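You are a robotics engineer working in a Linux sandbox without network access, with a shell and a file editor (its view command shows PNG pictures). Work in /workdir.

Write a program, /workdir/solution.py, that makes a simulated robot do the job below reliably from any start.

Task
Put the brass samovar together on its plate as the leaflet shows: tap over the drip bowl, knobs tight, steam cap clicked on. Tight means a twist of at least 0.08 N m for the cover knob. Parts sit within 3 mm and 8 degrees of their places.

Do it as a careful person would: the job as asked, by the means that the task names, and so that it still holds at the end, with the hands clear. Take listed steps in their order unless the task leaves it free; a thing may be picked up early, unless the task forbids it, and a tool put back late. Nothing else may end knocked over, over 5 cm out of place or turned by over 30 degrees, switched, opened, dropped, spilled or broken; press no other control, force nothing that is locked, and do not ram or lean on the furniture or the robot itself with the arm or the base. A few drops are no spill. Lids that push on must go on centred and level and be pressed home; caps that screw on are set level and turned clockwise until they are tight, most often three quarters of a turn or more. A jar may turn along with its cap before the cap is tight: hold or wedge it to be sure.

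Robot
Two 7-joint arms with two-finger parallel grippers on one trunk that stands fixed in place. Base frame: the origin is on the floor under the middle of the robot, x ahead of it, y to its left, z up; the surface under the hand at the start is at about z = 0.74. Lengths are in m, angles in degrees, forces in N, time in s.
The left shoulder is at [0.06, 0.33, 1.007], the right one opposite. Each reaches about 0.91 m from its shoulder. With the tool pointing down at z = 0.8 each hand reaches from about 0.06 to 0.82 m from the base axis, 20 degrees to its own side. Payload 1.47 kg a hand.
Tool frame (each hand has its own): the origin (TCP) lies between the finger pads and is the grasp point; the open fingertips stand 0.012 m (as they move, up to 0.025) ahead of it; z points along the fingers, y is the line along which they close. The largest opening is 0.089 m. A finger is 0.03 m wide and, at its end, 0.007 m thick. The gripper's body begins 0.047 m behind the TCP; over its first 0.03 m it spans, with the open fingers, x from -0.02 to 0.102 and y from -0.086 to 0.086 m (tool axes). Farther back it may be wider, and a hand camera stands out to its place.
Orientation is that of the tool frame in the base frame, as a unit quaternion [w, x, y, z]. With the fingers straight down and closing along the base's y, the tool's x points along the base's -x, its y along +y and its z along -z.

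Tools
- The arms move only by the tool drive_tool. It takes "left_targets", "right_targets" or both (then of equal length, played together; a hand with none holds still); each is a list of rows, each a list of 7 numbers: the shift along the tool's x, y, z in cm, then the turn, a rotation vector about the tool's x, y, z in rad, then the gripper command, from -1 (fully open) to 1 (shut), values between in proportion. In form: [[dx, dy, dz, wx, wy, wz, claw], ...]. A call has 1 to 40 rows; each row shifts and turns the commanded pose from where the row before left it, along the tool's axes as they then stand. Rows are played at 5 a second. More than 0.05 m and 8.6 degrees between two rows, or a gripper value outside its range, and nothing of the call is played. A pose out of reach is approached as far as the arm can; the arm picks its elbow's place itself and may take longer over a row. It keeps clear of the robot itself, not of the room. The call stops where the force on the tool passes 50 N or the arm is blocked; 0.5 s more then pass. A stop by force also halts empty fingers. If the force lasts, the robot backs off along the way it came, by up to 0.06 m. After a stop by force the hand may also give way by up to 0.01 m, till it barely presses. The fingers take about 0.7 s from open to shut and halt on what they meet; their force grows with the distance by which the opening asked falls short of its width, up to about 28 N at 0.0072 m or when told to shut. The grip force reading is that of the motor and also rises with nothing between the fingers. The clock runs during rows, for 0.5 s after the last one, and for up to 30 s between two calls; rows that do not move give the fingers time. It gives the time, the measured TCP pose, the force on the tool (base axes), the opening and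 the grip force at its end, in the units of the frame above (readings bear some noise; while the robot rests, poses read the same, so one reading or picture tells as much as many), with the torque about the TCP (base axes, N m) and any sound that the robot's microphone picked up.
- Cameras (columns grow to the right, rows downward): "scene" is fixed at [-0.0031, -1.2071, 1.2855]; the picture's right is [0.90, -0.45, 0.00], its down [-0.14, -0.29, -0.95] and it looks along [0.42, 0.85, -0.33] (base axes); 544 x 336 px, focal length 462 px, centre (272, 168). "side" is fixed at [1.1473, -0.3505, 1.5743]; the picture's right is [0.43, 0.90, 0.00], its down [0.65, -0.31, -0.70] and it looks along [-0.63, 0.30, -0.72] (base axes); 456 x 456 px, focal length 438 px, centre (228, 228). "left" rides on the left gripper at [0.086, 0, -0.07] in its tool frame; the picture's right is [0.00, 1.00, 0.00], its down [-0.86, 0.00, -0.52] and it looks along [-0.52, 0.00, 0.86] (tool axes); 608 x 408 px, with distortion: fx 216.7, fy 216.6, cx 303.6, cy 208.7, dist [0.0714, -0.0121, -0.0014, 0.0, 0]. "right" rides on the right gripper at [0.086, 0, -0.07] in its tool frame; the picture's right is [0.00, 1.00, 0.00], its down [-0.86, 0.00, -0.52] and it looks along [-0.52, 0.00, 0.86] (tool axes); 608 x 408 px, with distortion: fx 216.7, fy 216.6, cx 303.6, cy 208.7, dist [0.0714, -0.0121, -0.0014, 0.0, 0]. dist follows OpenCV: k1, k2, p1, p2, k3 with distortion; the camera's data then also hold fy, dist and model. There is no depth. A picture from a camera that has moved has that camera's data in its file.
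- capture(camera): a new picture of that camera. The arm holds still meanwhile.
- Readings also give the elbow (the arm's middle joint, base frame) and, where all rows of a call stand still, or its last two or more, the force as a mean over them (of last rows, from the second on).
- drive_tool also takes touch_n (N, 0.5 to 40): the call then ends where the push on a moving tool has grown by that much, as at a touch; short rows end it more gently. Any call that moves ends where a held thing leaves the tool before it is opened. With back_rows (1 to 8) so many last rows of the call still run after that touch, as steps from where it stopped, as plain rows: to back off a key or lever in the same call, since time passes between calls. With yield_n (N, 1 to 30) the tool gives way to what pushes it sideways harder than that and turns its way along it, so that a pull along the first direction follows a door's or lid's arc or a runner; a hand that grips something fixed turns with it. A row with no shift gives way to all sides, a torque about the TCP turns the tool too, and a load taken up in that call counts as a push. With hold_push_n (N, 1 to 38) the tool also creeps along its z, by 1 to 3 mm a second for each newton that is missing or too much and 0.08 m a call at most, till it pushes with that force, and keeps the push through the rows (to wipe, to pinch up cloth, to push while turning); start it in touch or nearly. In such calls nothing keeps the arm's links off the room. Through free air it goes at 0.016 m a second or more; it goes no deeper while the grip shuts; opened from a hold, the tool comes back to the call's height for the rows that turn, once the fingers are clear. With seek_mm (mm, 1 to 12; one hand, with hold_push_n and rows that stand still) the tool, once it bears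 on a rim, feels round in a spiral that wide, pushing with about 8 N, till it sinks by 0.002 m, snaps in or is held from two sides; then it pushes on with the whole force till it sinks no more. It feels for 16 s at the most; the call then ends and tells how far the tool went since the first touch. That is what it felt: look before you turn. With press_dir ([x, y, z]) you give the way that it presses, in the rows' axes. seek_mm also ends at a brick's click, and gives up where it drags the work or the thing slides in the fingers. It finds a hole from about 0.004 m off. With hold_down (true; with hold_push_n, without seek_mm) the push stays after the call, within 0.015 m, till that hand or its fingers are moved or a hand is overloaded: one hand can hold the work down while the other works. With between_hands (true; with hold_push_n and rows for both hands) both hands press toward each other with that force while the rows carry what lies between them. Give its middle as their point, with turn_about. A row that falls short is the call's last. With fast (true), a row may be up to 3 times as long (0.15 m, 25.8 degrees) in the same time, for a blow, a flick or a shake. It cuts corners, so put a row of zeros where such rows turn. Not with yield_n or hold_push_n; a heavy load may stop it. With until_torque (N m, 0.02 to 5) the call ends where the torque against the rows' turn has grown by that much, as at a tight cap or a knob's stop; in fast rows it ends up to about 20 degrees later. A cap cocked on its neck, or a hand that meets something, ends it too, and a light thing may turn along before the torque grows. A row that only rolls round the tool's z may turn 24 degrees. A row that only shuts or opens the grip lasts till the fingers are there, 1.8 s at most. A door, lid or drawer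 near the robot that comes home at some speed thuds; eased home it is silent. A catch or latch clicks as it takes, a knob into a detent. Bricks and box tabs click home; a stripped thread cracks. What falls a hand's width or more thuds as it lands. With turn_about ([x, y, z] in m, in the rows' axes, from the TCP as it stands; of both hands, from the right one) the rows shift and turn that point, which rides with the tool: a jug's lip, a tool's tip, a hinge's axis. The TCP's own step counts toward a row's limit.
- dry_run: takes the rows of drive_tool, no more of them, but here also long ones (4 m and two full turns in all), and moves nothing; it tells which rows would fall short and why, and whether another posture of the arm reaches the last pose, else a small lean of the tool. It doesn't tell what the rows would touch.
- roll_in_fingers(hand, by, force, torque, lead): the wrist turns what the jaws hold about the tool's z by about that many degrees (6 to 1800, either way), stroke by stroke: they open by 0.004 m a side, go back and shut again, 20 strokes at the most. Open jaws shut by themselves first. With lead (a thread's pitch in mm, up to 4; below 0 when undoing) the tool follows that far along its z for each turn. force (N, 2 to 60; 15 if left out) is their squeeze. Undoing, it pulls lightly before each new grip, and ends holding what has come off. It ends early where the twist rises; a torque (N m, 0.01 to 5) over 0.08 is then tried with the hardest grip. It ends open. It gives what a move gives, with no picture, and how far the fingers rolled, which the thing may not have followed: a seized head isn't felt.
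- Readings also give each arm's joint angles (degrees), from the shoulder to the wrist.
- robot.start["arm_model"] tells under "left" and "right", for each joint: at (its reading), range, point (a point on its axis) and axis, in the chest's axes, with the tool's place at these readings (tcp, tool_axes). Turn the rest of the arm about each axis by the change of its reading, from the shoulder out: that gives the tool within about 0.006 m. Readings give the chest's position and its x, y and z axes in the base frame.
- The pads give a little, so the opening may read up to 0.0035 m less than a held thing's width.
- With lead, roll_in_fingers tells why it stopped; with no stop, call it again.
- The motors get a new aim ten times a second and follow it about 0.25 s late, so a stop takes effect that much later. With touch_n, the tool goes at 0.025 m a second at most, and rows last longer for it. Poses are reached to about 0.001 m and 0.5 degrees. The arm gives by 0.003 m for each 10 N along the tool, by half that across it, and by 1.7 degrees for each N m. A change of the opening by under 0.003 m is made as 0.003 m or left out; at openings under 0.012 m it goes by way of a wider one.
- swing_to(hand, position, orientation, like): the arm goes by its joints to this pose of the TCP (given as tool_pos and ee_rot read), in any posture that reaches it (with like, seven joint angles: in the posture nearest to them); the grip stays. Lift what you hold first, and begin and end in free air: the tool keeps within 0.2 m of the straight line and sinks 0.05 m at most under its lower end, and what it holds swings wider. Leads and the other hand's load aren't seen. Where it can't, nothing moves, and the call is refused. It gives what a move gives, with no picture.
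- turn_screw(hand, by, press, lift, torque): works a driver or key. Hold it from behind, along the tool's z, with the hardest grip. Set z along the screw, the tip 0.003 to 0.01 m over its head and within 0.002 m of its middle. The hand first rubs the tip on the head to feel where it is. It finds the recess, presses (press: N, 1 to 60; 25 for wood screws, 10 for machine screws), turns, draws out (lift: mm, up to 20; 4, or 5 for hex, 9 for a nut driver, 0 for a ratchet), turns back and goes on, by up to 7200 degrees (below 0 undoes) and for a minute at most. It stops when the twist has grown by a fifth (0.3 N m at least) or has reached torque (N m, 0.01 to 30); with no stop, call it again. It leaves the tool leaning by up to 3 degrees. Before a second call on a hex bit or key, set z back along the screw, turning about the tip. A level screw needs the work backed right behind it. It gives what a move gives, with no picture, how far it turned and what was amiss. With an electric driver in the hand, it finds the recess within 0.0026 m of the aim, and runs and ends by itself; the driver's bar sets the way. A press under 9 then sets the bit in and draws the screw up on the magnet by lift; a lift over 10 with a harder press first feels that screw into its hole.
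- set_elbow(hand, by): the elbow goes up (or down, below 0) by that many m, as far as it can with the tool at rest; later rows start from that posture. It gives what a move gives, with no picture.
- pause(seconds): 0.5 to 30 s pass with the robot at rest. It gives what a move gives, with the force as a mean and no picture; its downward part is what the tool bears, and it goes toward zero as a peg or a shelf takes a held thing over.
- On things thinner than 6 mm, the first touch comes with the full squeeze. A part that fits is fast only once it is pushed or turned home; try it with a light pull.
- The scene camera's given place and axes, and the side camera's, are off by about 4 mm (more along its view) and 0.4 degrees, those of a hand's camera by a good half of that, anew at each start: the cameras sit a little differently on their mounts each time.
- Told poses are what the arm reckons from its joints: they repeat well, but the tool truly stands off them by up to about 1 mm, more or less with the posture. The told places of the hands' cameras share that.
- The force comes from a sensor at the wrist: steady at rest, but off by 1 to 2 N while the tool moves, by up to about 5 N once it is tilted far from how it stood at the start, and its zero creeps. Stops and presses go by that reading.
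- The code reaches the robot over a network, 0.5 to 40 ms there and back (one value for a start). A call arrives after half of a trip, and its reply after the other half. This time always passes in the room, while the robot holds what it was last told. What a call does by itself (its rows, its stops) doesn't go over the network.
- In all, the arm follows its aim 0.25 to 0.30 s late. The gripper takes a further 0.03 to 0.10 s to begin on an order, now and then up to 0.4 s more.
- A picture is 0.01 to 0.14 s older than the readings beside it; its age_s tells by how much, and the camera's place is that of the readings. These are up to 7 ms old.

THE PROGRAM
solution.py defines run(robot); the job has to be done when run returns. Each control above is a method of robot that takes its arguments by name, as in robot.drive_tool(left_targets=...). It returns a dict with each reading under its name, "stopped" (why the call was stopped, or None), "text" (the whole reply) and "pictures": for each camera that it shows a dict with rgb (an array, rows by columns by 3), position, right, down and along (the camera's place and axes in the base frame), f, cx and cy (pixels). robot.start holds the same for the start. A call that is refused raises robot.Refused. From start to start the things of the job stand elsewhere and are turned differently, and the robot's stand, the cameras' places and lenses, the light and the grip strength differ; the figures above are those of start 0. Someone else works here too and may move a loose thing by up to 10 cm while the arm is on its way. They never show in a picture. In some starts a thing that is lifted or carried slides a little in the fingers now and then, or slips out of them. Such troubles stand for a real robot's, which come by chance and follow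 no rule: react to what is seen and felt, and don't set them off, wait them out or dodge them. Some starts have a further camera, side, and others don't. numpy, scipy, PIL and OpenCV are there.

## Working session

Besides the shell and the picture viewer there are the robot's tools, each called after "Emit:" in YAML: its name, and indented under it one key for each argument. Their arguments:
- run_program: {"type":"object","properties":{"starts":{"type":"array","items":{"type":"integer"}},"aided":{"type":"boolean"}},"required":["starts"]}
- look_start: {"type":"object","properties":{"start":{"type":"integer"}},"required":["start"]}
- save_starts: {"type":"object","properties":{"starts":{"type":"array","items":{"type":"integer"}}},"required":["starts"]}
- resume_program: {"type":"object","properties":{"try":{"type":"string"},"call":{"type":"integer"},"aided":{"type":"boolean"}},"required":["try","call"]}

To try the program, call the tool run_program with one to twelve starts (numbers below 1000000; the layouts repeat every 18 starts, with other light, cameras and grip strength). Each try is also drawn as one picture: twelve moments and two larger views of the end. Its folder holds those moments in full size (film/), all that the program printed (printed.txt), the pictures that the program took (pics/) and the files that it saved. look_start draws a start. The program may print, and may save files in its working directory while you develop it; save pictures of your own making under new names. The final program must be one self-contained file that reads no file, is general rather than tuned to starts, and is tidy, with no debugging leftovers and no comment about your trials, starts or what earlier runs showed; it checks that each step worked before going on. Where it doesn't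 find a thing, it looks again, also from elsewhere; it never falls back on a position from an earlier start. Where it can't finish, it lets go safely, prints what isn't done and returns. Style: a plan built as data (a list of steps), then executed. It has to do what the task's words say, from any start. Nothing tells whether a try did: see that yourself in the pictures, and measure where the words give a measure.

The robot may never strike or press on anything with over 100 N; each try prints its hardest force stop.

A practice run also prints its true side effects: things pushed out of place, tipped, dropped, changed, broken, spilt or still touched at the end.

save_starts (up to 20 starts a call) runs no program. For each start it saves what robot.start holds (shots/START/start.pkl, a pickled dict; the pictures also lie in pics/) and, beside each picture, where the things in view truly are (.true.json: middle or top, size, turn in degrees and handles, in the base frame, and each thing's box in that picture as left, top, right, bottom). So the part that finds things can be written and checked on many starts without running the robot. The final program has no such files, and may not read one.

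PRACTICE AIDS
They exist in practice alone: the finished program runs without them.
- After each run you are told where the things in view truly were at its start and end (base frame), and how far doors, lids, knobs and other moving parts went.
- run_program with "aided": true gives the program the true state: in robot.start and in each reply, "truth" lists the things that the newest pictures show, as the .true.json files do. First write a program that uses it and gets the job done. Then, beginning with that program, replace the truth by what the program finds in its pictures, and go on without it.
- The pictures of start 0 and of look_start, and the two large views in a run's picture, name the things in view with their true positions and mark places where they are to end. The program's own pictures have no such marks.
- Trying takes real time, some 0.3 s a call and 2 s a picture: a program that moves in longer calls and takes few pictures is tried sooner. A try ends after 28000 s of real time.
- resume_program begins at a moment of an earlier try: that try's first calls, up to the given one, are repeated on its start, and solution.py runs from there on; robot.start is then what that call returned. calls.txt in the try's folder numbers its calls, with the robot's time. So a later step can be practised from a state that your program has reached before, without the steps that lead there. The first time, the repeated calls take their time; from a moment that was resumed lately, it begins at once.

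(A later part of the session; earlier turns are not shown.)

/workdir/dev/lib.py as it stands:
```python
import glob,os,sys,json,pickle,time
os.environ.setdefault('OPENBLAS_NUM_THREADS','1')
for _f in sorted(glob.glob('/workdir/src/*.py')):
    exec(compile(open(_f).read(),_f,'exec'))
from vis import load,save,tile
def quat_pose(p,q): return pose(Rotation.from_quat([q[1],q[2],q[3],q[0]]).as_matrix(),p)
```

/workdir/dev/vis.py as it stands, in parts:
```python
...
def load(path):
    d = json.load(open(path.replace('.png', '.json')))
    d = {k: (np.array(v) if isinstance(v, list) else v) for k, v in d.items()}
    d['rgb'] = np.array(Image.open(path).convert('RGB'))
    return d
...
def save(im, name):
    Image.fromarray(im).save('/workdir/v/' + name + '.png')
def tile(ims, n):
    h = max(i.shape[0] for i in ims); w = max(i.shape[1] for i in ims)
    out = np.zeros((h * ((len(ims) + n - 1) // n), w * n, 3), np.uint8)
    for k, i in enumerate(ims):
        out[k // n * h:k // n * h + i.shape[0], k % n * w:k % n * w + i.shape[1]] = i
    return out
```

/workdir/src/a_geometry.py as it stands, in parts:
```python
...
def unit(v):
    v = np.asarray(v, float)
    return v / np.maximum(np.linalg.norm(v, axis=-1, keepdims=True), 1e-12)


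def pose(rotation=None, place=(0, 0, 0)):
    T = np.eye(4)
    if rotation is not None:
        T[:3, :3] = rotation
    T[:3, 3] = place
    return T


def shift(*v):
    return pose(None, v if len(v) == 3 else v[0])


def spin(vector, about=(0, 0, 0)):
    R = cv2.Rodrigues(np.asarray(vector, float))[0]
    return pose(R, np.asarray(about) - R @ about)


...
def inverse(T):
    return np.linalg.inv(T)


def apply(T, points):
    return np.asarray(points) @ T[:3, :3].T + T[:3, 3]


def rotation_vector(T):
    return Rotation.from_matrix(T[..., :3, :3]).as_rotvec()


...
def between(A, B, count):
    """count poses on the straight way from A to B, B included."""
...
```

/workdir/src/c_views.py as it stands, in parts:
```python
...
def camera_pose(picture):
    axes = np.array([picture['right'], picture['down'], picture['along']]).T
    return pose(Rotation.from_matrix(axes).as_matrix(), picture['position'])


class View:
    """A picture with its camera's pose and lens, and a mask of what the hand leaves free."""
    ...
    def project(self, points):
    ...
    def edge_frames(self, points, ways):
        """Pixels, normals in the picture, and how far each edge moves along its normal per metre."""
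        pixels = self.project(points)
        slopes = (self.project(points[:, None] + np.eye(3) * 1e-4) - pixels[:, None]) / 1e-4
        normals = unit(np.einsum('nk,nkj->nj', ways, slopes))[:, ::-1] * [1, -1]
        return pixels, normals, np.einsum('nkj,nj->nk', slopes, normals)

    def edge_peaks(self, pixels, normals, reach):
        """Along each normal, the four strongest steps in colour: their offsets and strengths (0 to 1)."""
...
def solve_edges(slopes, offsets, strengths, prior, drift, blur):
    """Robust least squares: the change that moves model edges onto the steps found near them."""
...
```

View /workdir/v/f1.png

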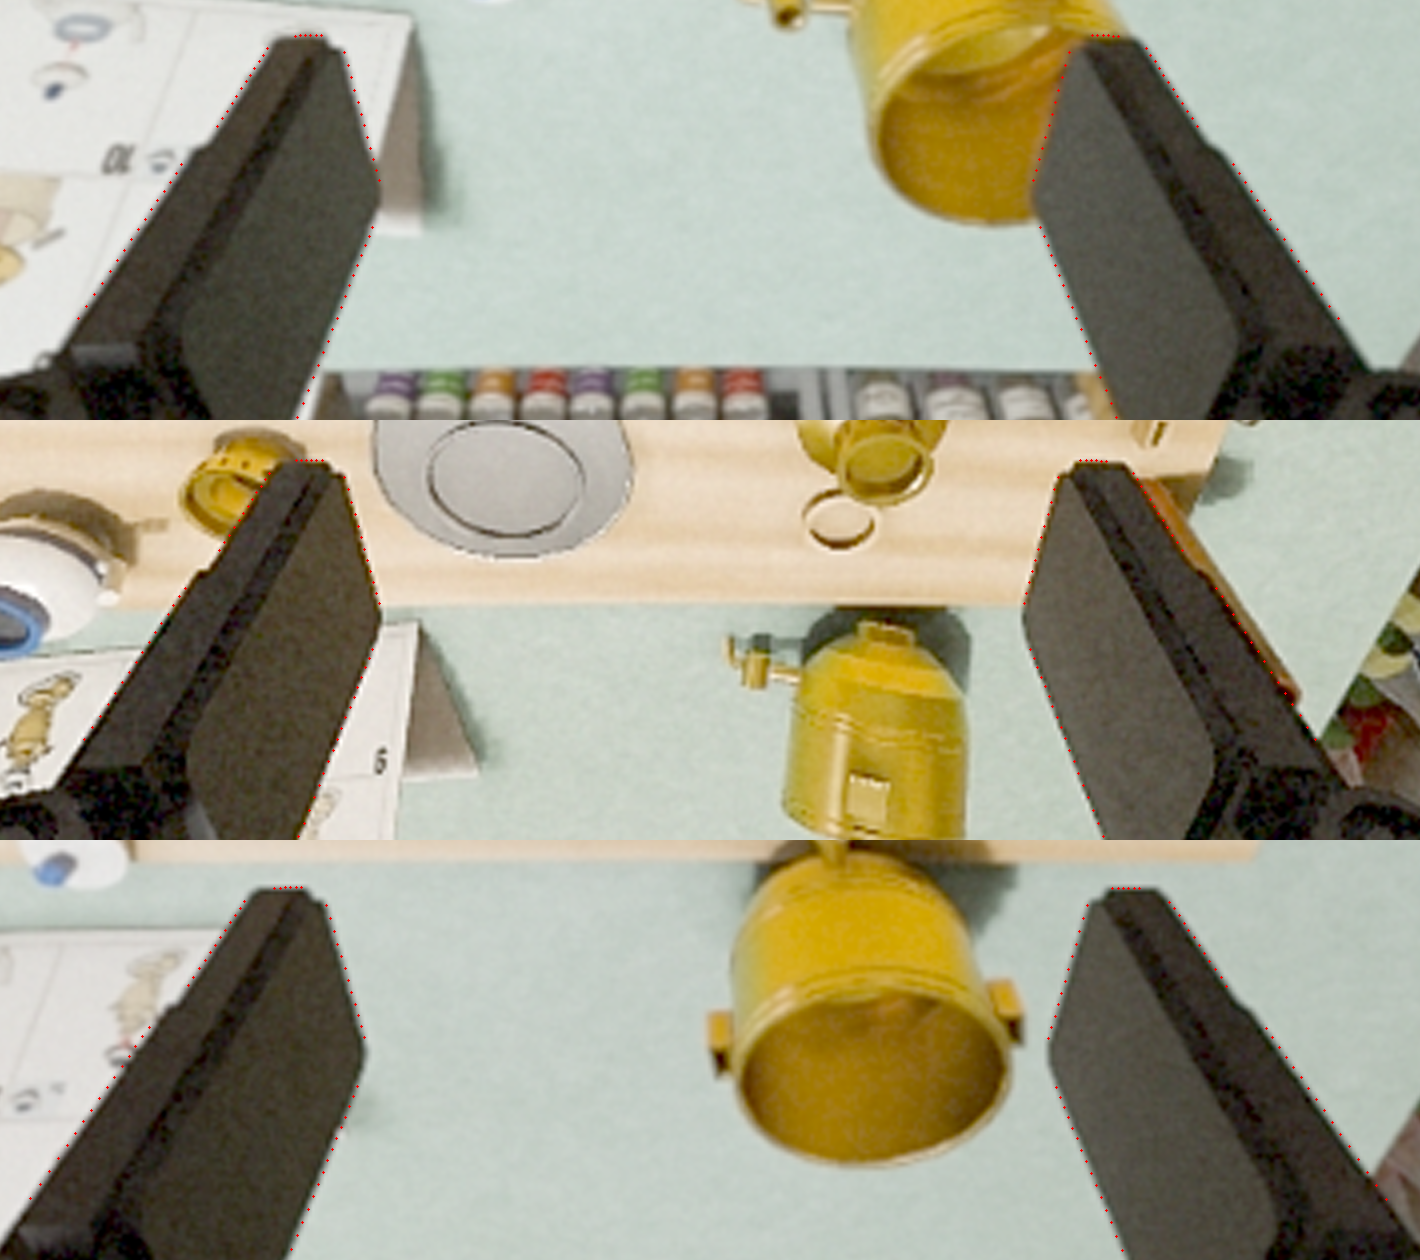

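```bash
cd /workdir/src && cat >> c_views.py <<'E'


MOUNT = pose(np.array([[0, -0.85595, -0.51706], [1, 0, 0], [0, -0.51706, 0.85595]]), (0.0855, 0, -0.07))

# The outline of an open finger as its hand's camera sees it: from, to (mm; y counts from the pad), samples.
FINGER_OUTLINE = [((12, 0, 11.56), (-11, 0, 11.56), 12), ((-14.54, 0, 7), (-14.54, 0, -25), 24),
                  ((15, 2, 11.2), (15, 5, 11.2), 6), ((15, 7.31, 9), (15, 7.31, -3), 12),
                  ((15, 8.3, -8), (15, 8.3, -24), 16)]


def calibrate_mount(pictures):
    """Where a hand's camera truly sits in the tool frame, from the open fingers in its pictures."""
    lines = [(np.linspace(a, b, n) * MM + Y * OPEN / 2) * [1, side, 1] for a, b, n in FINGER_OUTLINE for side in (-1, 1)]
    points = np.concatenate(lines)
    ways = np.concatenate([np.tile(unit(line[-1] - line[0]), (len(line), 1)) for line in lines])
    views = [View(picture, MOUNT) for picture in pictures]
    spread = np.zeros((6, 6))
    spread[:3, :3] = np.eye(3) * 0.0012 ** 2 + np.outer(MOUNT[:3, 2], MOUNT[:3, 2]) * 0.003 ** 2
    spread[3:, 3:] = np.eye(3) * np.radians(0.15) ** 2
    prior = np.linalg.inv(spread) * 0.3 * len(views)
    drift, mount = np.zeros(6), MOUNT
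    for reach, blur in ((10, 6), (8, 4), (6, 3), (4, 2), (3, 1.5), (3, 1), (3, 1)):
        rows = []
        for view in views:
            view.eye = mount
            pixels, normals, slopes = view.edge_frames(points, ways)
            offsets, strengths = view.edge_peaks(pixels, normals, reach)
            rows.append((-np.c_[slopes, np.cross(points - mount[:3, 3], slopes)], offsets, strengths ** 3))
        change, support, _ = solve_edges(*map(np.concatenate, zip(*rows)), prior, drift, blur)
        drift += change
        mount = shift(drift[:3]) @ spin(drift[3:], MOUNT[:3, 3]) @ MOUNT
    return mount, support.mean()
E
cat > b_hand.py <<'E'
OPEN = 0.0889
E
cd ../dev; cat > data.py <<'E'
from lib import *
def run_views(run):
    fs=sorted(f for f in glob.glob(f'../runs/{run}/pics/*.png') if '/000_' not in f)
    log=pickle.load(open(f'../runs/{run}/log.pkl','rb'))
    V=[]
    for h in('left','right'):
        items=[(f,l) for f,l in zip(fs,log) if l[2]==h]
        if not items: continue
        pics=[dict(l[6],rgb=load(f)['rgb']) for f,l in items]
        told=[inverse(quat_pose(l[3],l[4]))@camera_pose(p) for p,(f,l) in zip(pics,items)]
        tm=pose(Rotation.from_matrix([t[:3,:3] for t in told]).mean().as_matrix(),np.mean([t[:3,3] for t in told],0))
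        op=[p for p,(f,l) in zip(pics,items) if len(l)<8 or l[7][h+'_finger_gap']>.088]
        mount,sup=calibrate_mount(op[:12])
        for p,(f,l) in zip(pics,items):
            tool=camera_pose(p)@inverse(tm)
            v=View(p,tool@mount); v.tool=tool; v.name=l[0]; v.hand=h; v.mount=mount; v.q=l[5]; v.log=l; v.told=tm
            v.free[240:]=0
            V.append(v)
    return V
def truth(s):
    th={}
    for f in sorted(glob.glob(f'../shots/{s}/pics/*.true.json')):
        for t in json.load(open(f))['things']: th[(t['name'],tuple(t['centre']))]=t
    return list(th.values())
E
cat > ba.py <<'E'
from data import *
from scipy.optimize import least_squares
sift=cv2.SIFT_create(contrastThreshold=.015)
def rays(v,px):
    K=np.array([[v.focal[0],0,v.centre[0]],[0,v.focal[1],v.centre[1]],[0,0,1]])
    return cv2.undistortPointsIter(px[:,None].astype(np.float64),K,np.array(v.lens),None,None,(3,30,1e-8))[:,0]
for run in('004_start0','004_start14'):
  VV=run_views(run)
  for h in('left','right'):
    V=[v for v in VV if v.hand==h]
    m=V[0].mount
    d=inverse(MOUNT)@m
    print(run,h,'fingers',(d[:3,3]*1000).round(2),np.degrees(rotation_vector(d)).round(2),'told',((inverse(MOUNT)@V[0].told)[:3,3]*1000).round(2))
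    for k in range(0,9,3): 
        d=inverse(MOUNT)@calibrate_mount([dict(v.log[6],rgb=v.rgb) for v in V[k:k+3]])[0]; print('     ',(d[:3,3]*1000).round(2),np.degrees(rotation_vector(d)).round(2))
    F=[]
    for v in V:
        mask=np.ones((408,608),np.uint8); mask[240:,170:440]=0; mask[300:]=0
        g=cv2.resize(cv2.cvtColor(v.rgb,cv2.COLOR_RGB2GRAY),None,fx=2,fy=2,interpolation=cv2.INTER_CUBIC)
        k,de=sift.detectAndCompute(g,cv2.resize(mask,None,fx=2,fy=2))
        F.append((rays(v,(np.array([a.pt for a in k])+.25)/2),de))
    M=[]
    for i in range(len(V)):
        for j in range(i):
            mm=[a for a,b in cv2.BFMatcher().knnMatch(F[i][1],F[j][1],k=2) if a.distance<.7*b.distance]
            if len(mm)>5: M.append((i,j,np.c_[F[i][0][[a.queryIdx for a in mm]],np.ones(len(mm))],np.c_[F[j][0][[a.trainIdx for a in mm]],np.ones(len(mm))]))
    def res(x,keep=None):
        mt=MOUNT@shift(x[:3]*MM)@spin(np.radians(x[3:6]))
        E=[shift(x[7+3*i:10+3*i]*MM)@v.tool@mt for i,v in enumerate(V)]
        out=[]
        sc=np.array([1+x[6]/100,1+x[6]/100,1])
        for i,j,a,b in M:
            A=unit((a*sc)@E[i][:3,:3].T);B=unit((b*sc)@E[j][:3,:3].T);t=unit(E[i][:3,3]-E[j][:3,3])
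            out.append(np.sum(np.cross(A,B)*t,1)/np.sqrt(np.sum(np.cross(A,t)**2+np.cross(B,t)**2,1))*217)
        r=np.concatenate(out)
        return r if keep is None else np.r_[r[keep],x[7:]*2.0]
    x=np.zeros(7+3*len(V)); keep=abs(res(x))<4
    for it in range(2):
        r=least_squares(res,x,args=(keep,),loss='soft_l1',f_scale=.3,max_nfev=15); x=r.x; keep=abs(res(x))<1
    print('   BA',x[:7].round(2),keep.sum(),np.median(abs(res(x)[keep])).round(3),'view err',x[7:].std().round(2))
E
time python3 ba.py
```

```text
004_start0 left fingers [-0.38  0.1   0.16] [-0.   -0.   -0.05] told [ 0.81 -0.47  0.08]
      [-0.38  0.1   0.21] [ 0.02  0.   -0.03]
      [-0.35  0.13  0.13] [ 0.   -0.02 -0.05]
      [-0.39  0.1   0.17] [-0.01  0.   -0.04]
   BA [ 0.43 -0.39 -0.38 -0.09  0.08 -0.08 -0.  ] 804 0.12 view err 0.35
004_start0 right fingers [-0.64  0.04 -1.3 ] [ 0.04 -0.2  -0.2 ] told [ 0.24  0.22 -0.33]
      [-0.66  0.07 -1.32] [ 0.05 -0.2  -0.2 ]
      [-0.64  0.02 -1.32] [ 0.04 -0.21 -0.21]
      [-0.64  0.04 -1.32] [ 0.04 -0.2  -0.19]
   BA [-1.36  1.44 -2.99  0.08  0.1  -0.47  0.02] 3114 0.108 view err 0.29
004_start14 left fingers [-0.53  0.93  0.49] [-0.1   0.12  0.38] told [-0.34  0.01  1.02]
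      [-0.52  0.92  0.52] [-0.09  0.11  0.38]
      [-0.51  0.91  0.48] [-0.11  0.11  0.39]
      [-0.53  0.94  0.48] [-0.1   0.12  0.37]
   BA [-0.02  0.25  0.17 -0.4   0.22  0.5  -0.28] 1249 0.181 view err 0.32
004_start14 right fingers [ 0.43  0.11 -4.18] [ 0.04 -0.1  -0.26] told [-0.3   0.41 -0.1 ]
      [ 0.39  0.13 -4.19] [ 0.05 -0.09 -0.27]
      [ 0.41  0.1  -4.16] [ 0.03 -0.09 -0.27]
      [ 0.49  0.11 -4.22] [ 0.04 -0.12 -0.26]
   BA [ 0.73  0.64 -4.69 -0.2  -0.15 -0.17  0.02] 1388 0.146 view err 0.21
real	2m13.009s
user	2m26.116s
sys	0m2.218s
```

```bash
cd /workdir/src && cat > b_hand.py <<'E'
# ---------------------------------------------------------------- the arm and its hand

OPEN = 0.0889
DOWN = pose(np.diag([-1.0, 1.0, -1.0]))


class Chain:
    """The kinematics of one arm in the base frame; joint angles in degrees, in batches."""

    def __init__(self, model, chest):
        self.zero = np.array(model['at'])
        self.low, self.high = np.array(model['range']).T
        self.points = apply(chest, model['point'])
        self.axes = unit(np.array(model['axis']) @ chest[:3, :3].T)
        self.tool = chest @ pose(Rotation.from_matrix(np.transpose(model['tool_axes'])).as_matrix(), model['tcp'])
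        self.skew = np.cross(np.eye(3), self.axes[:, None])

    def forward(self, joints):
        """Tool poses, and the points and axes of all joints."""
        angles = np.radians(joints - self.zero)[..., None, None]
        links = np.zeros((len(joints), 7, 4, 4))
        links[..., :3, :3] = np.eye(3) + np.sin(angles) * self.skew + (1 - np.cos(angles)) * (self.skew @ self.skew)
        links[..., :3, 3] = self.points - np.einsum('njab,jb->nja', links[..., :3, :3], self.points)
        links[..., 3, 3] = 1
        for j in range(1, 7):
            links[:, j] = links[:, j - 1] @ links[:, j]
        points = np.einsum('njab,jb->nja', links[..., :3, :3], self.points) + links[..., :3, 3]
        return links[:, 6] @ self.tool, points, np.einsum('njab,jb->nja', links[..., :3, :3], self.axes)

    def step(self, joints, targets, damping=1e-4):
        """The least joint motion toward the targets, and how far off they still are (m)."""
        tools, points, axes = self.forward(joints)
        relative = targets[:, :3, :3] @ tools[:, :3, :3].transpose(0, 2, 1)
        error = np.c_[targets[:, :3, 3] - tools[:, :3, 3], 0.2 * Rotation.from_matrix(relative).as_rotvec()]
        slopes = np.concatenate([np.cross(axes, tools[:, None, :3, 3] - points), 0.2 * axes], 2)
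        normal = slopes.transpose(0, 2, 1) @ slopes + damping * np.eye(6)
        return np.degrees(slopes @ np.linalg.solve(normal, error[..., None]))[..., 0], np.linalg.norm(error, axis=1)
E
cd ../dev; cat > kin1.py <<'E'
from lib import *
st=pickle.load(open('../shots/0/start.pkl','rb'))
chest=pose(np.transpose(st['chest axes']),st['chest position'])
C={h:Chain(st['arm_model'][h],chest) for h in('left','right')}
np.set_printoptions(suppress=True,linewidth=200,precision=1)
def sim(c,q0,q1,n=40):
    q=np.array([q0],float)
    A,B=c.forward(np.array([q0,q1],float))[0]
    for T in between(A,B,n):
        for k in range(2): q=q+c.step(q,T[None],1e-6)[0]
    return q[0]
log=pickle.load(open('../runs/004_start14/log.pkl','rb'))
for a,b in zip(log[:-1],log[1:]):
    if a[2]==b[2] and a[0]==b[0]:
        q=sim(C[a[2]],a[5],b[5]); T=C[a[2]].forward(np.array([b[5]]))[0][0]
        print(a[2][0],np.array(a[5]),np.array(b[5]),q-b[5],(T[:3,3]-b[3])*1000)
for a,b in(([44.1,-11.1,-24.2,130.7,-5.6,59.6,-156.9],[36.2,18.7,-26.3,97.8,9.3,65.5,-172.8]),([-61.4,-34.8,69.3,128.4,34.9,69.5,170.1],[-109.6,-42.2,103.3,95.2,41.8,77.1,166.9]),([-2.6,-10.5,19.9,130.4,4.2,59.7,-165.0],[-2.4,18.0,18.4,97.6,-6.1,65.5,-162.3])):
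    print(sim(C['left'],a,b)-b)
for h in C: print(C[h].forward(np.array([[0,0,0,90,0,90,0.],[0,0,0,90,0,90,90.],[30,0,0,90,0,90,0.],[0,0,30,90,0,90,0.]]))[0][:,:3].round(2).tolist())
E
python3 kin1.py | cut -c1-220
```

```text
l [  37.5   24.9   -7.2   97.5    3.5   57.8 -150.9] [ 69.6  14.  -15.8 120.1 -45.7  55.6 -61. ] [ 1.   0.1 -1.1  0.   0.3 -0.2 -0.2] [-0.1 -0.3 -0.2]
l [ 69.6  14.  -15.8 120.1 -45.7  55.6 -61. ] [ 113.5  -13.3  -88.5  142.1 -106.3    3.8  -90.1] [-82.6  15.9  89.2 -12.3 -56.6 -11.8  70.2] [-0.4 -0.6 -0.2]
l [ 175.5  -79.3  -90.8   42.5  -82.4   96.  -142.5] [ 159.8  -70.  -102.4   96.  -109.2   89.8  -68.6] [ 0.   0.1 -0.1 -0.   0.1 -0.1  0. ] [ 0.1 -0.2 -0.3]
l [ 159.8  -70.  -102.4   96.  -109.2   89.8  -68.6] [ 133.5  -77.7 -101.1  108.5 -105.4   41.1 -142.2] [ 0.   0.1 -0.1 -0.   0.1 -0.1  0. ] [-0.3 -0.4 -0. ]
l [ 114.6  -59.7  -84.5  132.8  -63.5   73.6 -114.8] [110.5 -35.5 -62.8 156.  -78.4  75.2 -45.3] [ 0.2 -0.3 -0.2 -0.  -0.1  0.3  0.1] [-0.2  0.1 -0.1]
l [110.5 -35.5 -62.8 156.  -78.4  75.2 -45.3] [  68.7  -63.1  -80.3  171.3 -106.5   31.1 -134.2] [ 0.  -0.3 -0.1  0.  -0.   0.3 -0.1] [-0.2 -0.2 -0.1]
l [ 131.3  -43.5 -104.6   99.1  -44.2   73.1 -142.9] [ 87.6 -15.9 -60.6 139.5 -70.9  51.5 -70.6] [ 1.3 -0.6 -1.1 -0.1 -0.5  0.6  0.2] [-0.2 -0.1 -0.2]
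l [ 87.6 -15.9 -60.6 139.5 -70.9  51.5 -70.6] [  78.2  -54.5  -81.4  147.7  -74.3   25.6 -163.9] [ 0.1 -0.7 -0.  -0.1 -0.5  0.6  0.3] [-0.4 -0.4 -0.5]
l [  88.5  -32.8  -84.8  142.7  -44.3   50.6 -143.3] [ 51.2 -36.2 -34.2 172.3 -84.9  50.1 -60.3] [ 0.9 -0.4 -0.8 -0.  -0.3  0.6  0.1] [ 0.4 -0.  -0. ]
l [ 51.2 -36.2 -34.2 172.3 -84.9  50.1 -60.3] [  47.6  -28.1  -83.4  161.1 -132.   -13.8 -119.1] [-0.1  0.1 -0.   0.1  0.5 -0.1 -0.7] [-0.4  0.1 -0.4]
l [   0.    60.   -25.8   34.4 -157.8  -88.6  -14.4] [  84.2   30.8  -93.   123.6 -158.2  -23.6   18.5] [ -1.8  -9.9  13.9  -0.4 -38.6   0.4  40.1] [ 0.5 -0.9 -0.3]
l [  84.2   30.8  -93.   123.6 -158.2  -23.6   18.5] [ 126.   -15.2 -156.6  118.  -131.5  -42.1 -102.5] [ 31.4   1.2 -35.4   1.8  10.5  -5.7  -8.4] [ 0.  -0.1 -0.2]
l [ 157.6  -26.  -173.    90.9 -176.6  -58.3  -22.9] [ 157.5  -10.6 -174.6  115.5 -175.5  -35.   -11.4] [ 1.   0.  -1.1  0.   0.4 -0.  -0.4] [ 0.4 -0.4 -0.2]
l [ 157.5  -10.6 -174.6  115.5 -175.5  -35.   -11.4] [  95.5  -23.  -138.9  131.8 -131.8  -33.9 -123.4] [ 16.7   4.2 -19.3   1.9  10.6  -5.2  -9.6] [ 0.5 -0.5 -0.1]
l [ 160.   -48.7 -174.    53.2 -176.6  -72.   -23.4] [ 159.6  -30.4 -176.1   88.1 -174.5  -41.3  -12.4] [ 0.5  0.  -0.8  0.   0.7 -0.  -0.5] [ 0.2 -0.3  0.1]
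l [ 159.6  -30.4 -176.1   88.1 -174.5  -41.3  -12.4] [ 117.5  -44.7 -141.7   97.4 -158.5  -32.9  -88.4] [-3.  -2.   5.8 -0.6 -8.8  0.7  7.6] [ 0.2 -0.2  0.4]
r [ 154.   -45.8 -120.4  100.   -45.    61.7 -130.7] [ 130.8  -28.4 -117.5  132.5 -121.3    4.9  -93.1] [-2.5 -2.1  2.6  0.9  2.4  2.  -3.9] [-0.2  0.1  0.2]
r [ 130.8  -28.4 -117.5  132.5 -121.3    4.9  -93.1] [ 156.9  -28.2 -114.7  126.6  -80.3   64.1  -53. ] [ 0.2  0.2 -0.3  0.   0.2 -0.2 -0. ] [-0.7 -0.  -0.2]
r [ 123.3  -43.8  -93.3  128.7  -51.6   61.4 -119.6] [  80.   -52.8  -78.6  166.3 -113.    27.1 -116.5] [ 0.2 -1.  -0.3  0.1  0.1  0.9 -0.6] [ 0.3 -0.   0.3]
r [  80.   -52.8  -78.6  166.3 -113.    27.1 -116.5] [121.2 -25.1 -69.8 149.5 -73.6  69.3 -43.4] [-1.2  1.3  1.   0.1  0.7 -1.2 -0.3] [ 0.4 -0.3 -0. ]
r [ 135.6  -65.5  -96.7   88.8  -65.9   84.5 -137.9] [  91.8  -79.6  -89.3  137.3  -94.7   43.8 -160.9] [ 0.  -0.2  0.1  0.  -0.1  0.2 -0. ] [0.3 0.  0.3]
r [  91.8  -79.6  -89.3  137.3  -94.7   43.8 -160.9] [ 121.   -60.7  -84.9  132.  -102.6   87.9  -67.6] [ 0.  -0.2  0.1  0.  -0.1  0.2 -0. ] [-0.3 -0.3 -0.2]
r [ 114.3  -81.8  -85.2  118.1  -80.2   88.  -128.4] [  74.6  -93.3  -97.9  153.4 -110.8   53.1 -162.2] [-0.4 -2.3  0.1  0.2 -0.5  2.  -0.8] [0.1 0.  0.5]
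r [  74.6  -93.3  -97.9  153.4 -110.8   53.1 -162.2] [ 107.7  -93.3  -83.6  153.8 -123.4  111.3  -72.2] [ 0.  -0.4  0.   0.  -0.2  0.3 -0.2] [-0.1 -0.6 -0.1]
r [ 107.7  -93.3  -83.6  153.8 -123.4  111.3  -72.2] [ 100.2  -95.6  -80.1  127.1  -88.6  101.5 -133.2] [ 0.8 -4.1  1.8 -0.  -2.3  3.8  0. ] [-0.1 -0.   0.3]
r [ 100.2  -95.6  -80.1  127.1  -88.6  101.5 -133.2] [  57.9  -83.   -95.5  157.3  -94.2   44.9 -175.1] [ -3.3 -30.7  -0.1   1.   -9.2  28.5  -4.3] [ 0.4 -0.1  0.3]
r [  57.9  -83.   -95.5  157.3  -94.2   44.9 -175.1] [  80.2  -80.5  -82.6  165.1 -119.5   90.9  -77.6] [-0.   0.1  0.  -0.   0.  -0.1  0. ] [-0.5  0.2 -0.2]
r [ 120.2  -87.   -83.7   93.5  -86.6   95.9 -146. ] [  85.   -83.9  -94.   129.6  -88.9   47.8 -175.8] [ -0.1 -21.8   8.    0.4 -11.   20.   -1.5] [0.1 0.2 0.5]
r [  85.   -83.9  -94.   129.6  -88.9   47.8 -175.8] [  98.4  -72.3  -89.7  138.5 -119.1   80.5  -80.9] [-0.  -0.5  0.1  0.  -0.2  0.4 -0.2] [-0.3 -0.  -0.2]
r [  96.6  -84.3  -88.2  118.   -84.2   89.3 -145.2] [  66.7  -87.2  -93.9  141.9  -91.    57.2 -175.4] [ -0.6 -11.5   2.5   0.1  -4.8  10.6  -0.6] [ 0.3 -0.4  0. ]
r [  66.7  -87.2  -93.9  141.9  -91.    57.2 -175.4] [  71.4  -83.8  -91.4  158.  -129.6   81.6  -90.4] [-0.1 -1.2 -0.1  0.1 -0.4  0.9 -0.6] [-0.2  0.1 -0.5]
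[ 1.2  0.2 -1.4 -0.   0.5  0.1 -0.4]
[-1.9  4.6  5.   0.5 -5.1 -2.9  2.9]
[-0.2  0.   0.2 -0.  -0.1  0.   0. ]
[[[1.0, 0.0, -0.0, 0.53], [0.0, -1.0, -0.0, 0.33], [-0.0, 0.0, -1.0, 1.13]], [[-0.0, 1.0, -0.0, 0.53], [1.0, 0.0, -0.0, 0.33], [-0.0, -0.0, -1.0, 1.13]], [[0.87, -0.5, -0.0, 0.47], [-0.5, -0.87, 0.0, 0.09], [-0.0, 0.0, -
[[[1.0, 0.0, -0.0, 0.53], [0.0, -1.0, 0.0, -0.33], [-0.0, -0.0, -1.0, 1.13]], [[0.0, -1.0, -0.0, 0.53], [-1.0, -0.0, 0.0, -0.33], [-0.0, 0.0, -1.0, 1.13]], [[0.87, 0.5, -0.0, 0.47], [0.5, -0.87, -0.0, -0.09], [-0.0, -0.0
```

```bash
cd /workdir/dev; cat >> data.py <<'E'
def plane(v,T,w,h,res,grid=0.01):
    j,i=np.meshgrid(np.arange(w)-w/2+.5,np.arange(h)-h/2+.5)
    P=apply(T,np.stack([j*res,-i*res,0*j],-1))
    uv=v.project(P).astype(np.float32)-.5
    im=cv2.remap((255*(v.rgb/255.)**.7).astype(np.uint8),uv[...,0],uv[...,1],cv2.INTER_CUBIC)
    if grid:
        for k in range(-100,100):
            a=int(round(w/2+k*grid/res)); b=int(round(h/2+k*grid/res)); col=(255,0,0) if k%5 else (0,0,255)
            if 0<=a<w: im[::(4 if k else 1),a]=col
            if 0<=b<h: im[b,::(4 if k else 1)]=col
    return im
def cached(run):
    f=f'/workdir/dev/cache_{run}.pkl'
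    if not os.path.exists(f): pickle.dump([v.__dict__ for v in run_views(run)],open(f,'wb'))
    out=[]
    for d in pickle.load(open(f,'rb')):
        v=View.__new__(View); v.__dict__.update(d); out.append(v)
    return out
E
python3 - <<'E'
from data import *
V=cached('004_start0'); W=cached('004_start14'); U=cached('005_start0')
print([(i,v.name) for i,v in enumerate(V)][::3]); print([(i,v.name) for i,v in enumerate(W)][::3]);print([(i,v.name) for i,v in enumerate(U)])
a=plane(U[0],shift(.483,-.02,.762),760,520,1/3000)
b=plane(V[0],shift(.483,-.02,.762),760,520,1/3000)
c=plane(V[1],shift(.483,-.02,.762),760,520,1/3000)
d=plane(V[2],shift(.483,-.02,.762),760,520,1/3000)
save(tile([a,b,c,d],2),'m1')
st=pickle.load(open('../shots/0/start.pkl','rb'))
s=View(st['pictures']['side'],camera_pose(st['pictures']['side']))
save(tile([plane(U[6],shift(.48,.6,.86),1000,500,1/1000,.02),plane(U[4],shift(.48,.6,.86),1000,500,1/1000,.02),plane(U[5],shift(.48,.6,.86),1000,500,1/1000,.02),plane(U[5],shift(.48,.6,.74),1000,500,1/1000,.02)],2),'m2')
E
```

```text
[(0, 'keyhole plate'), (3, 'samovar foot'), (6, 'samovar tank'), (9, 'drip bowl'), (12, 'side handle'), (15, 'tap lever'), (18, 'fire tube'), (21, 'little teapot top'), (24, 'chimney crown'), (27, 'tank cover'), (30, 'steam cap'), (33, 'little teapot'), (36, 'cover knob'), (39, 'side handle'), (42, 'cover knob')]
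[(0, 'keyhole plate'), (3, 'little teapot top'), (6, 'samovar foot'), (9, 'samovar tank'), (12, 'drip bowl'), (15, 'fire tube'), (18, 'tap lever'), (21, 'side handle'), (24, 'chimney crown'), (27, 'tank cover'), (30, 'little teapot'), (33, 'cover knob'), (36, 'cover knob'), (39, 'side handle'), (42, 'steam cap')]
[(0, 'own-1'), (1, 'own0'), (2, 'own0.5'), (3, 'own1'), (4, 'counter'), (5, 'counter'), (6, 'counter'), (7, 'hand0_-1'), (8, 'hand-90_-1'), (9, 'hand-90_0'), (10, 'hand-90_0.5'), (11, 'hand-90_1'), (12, 'hand90_-1')]
```

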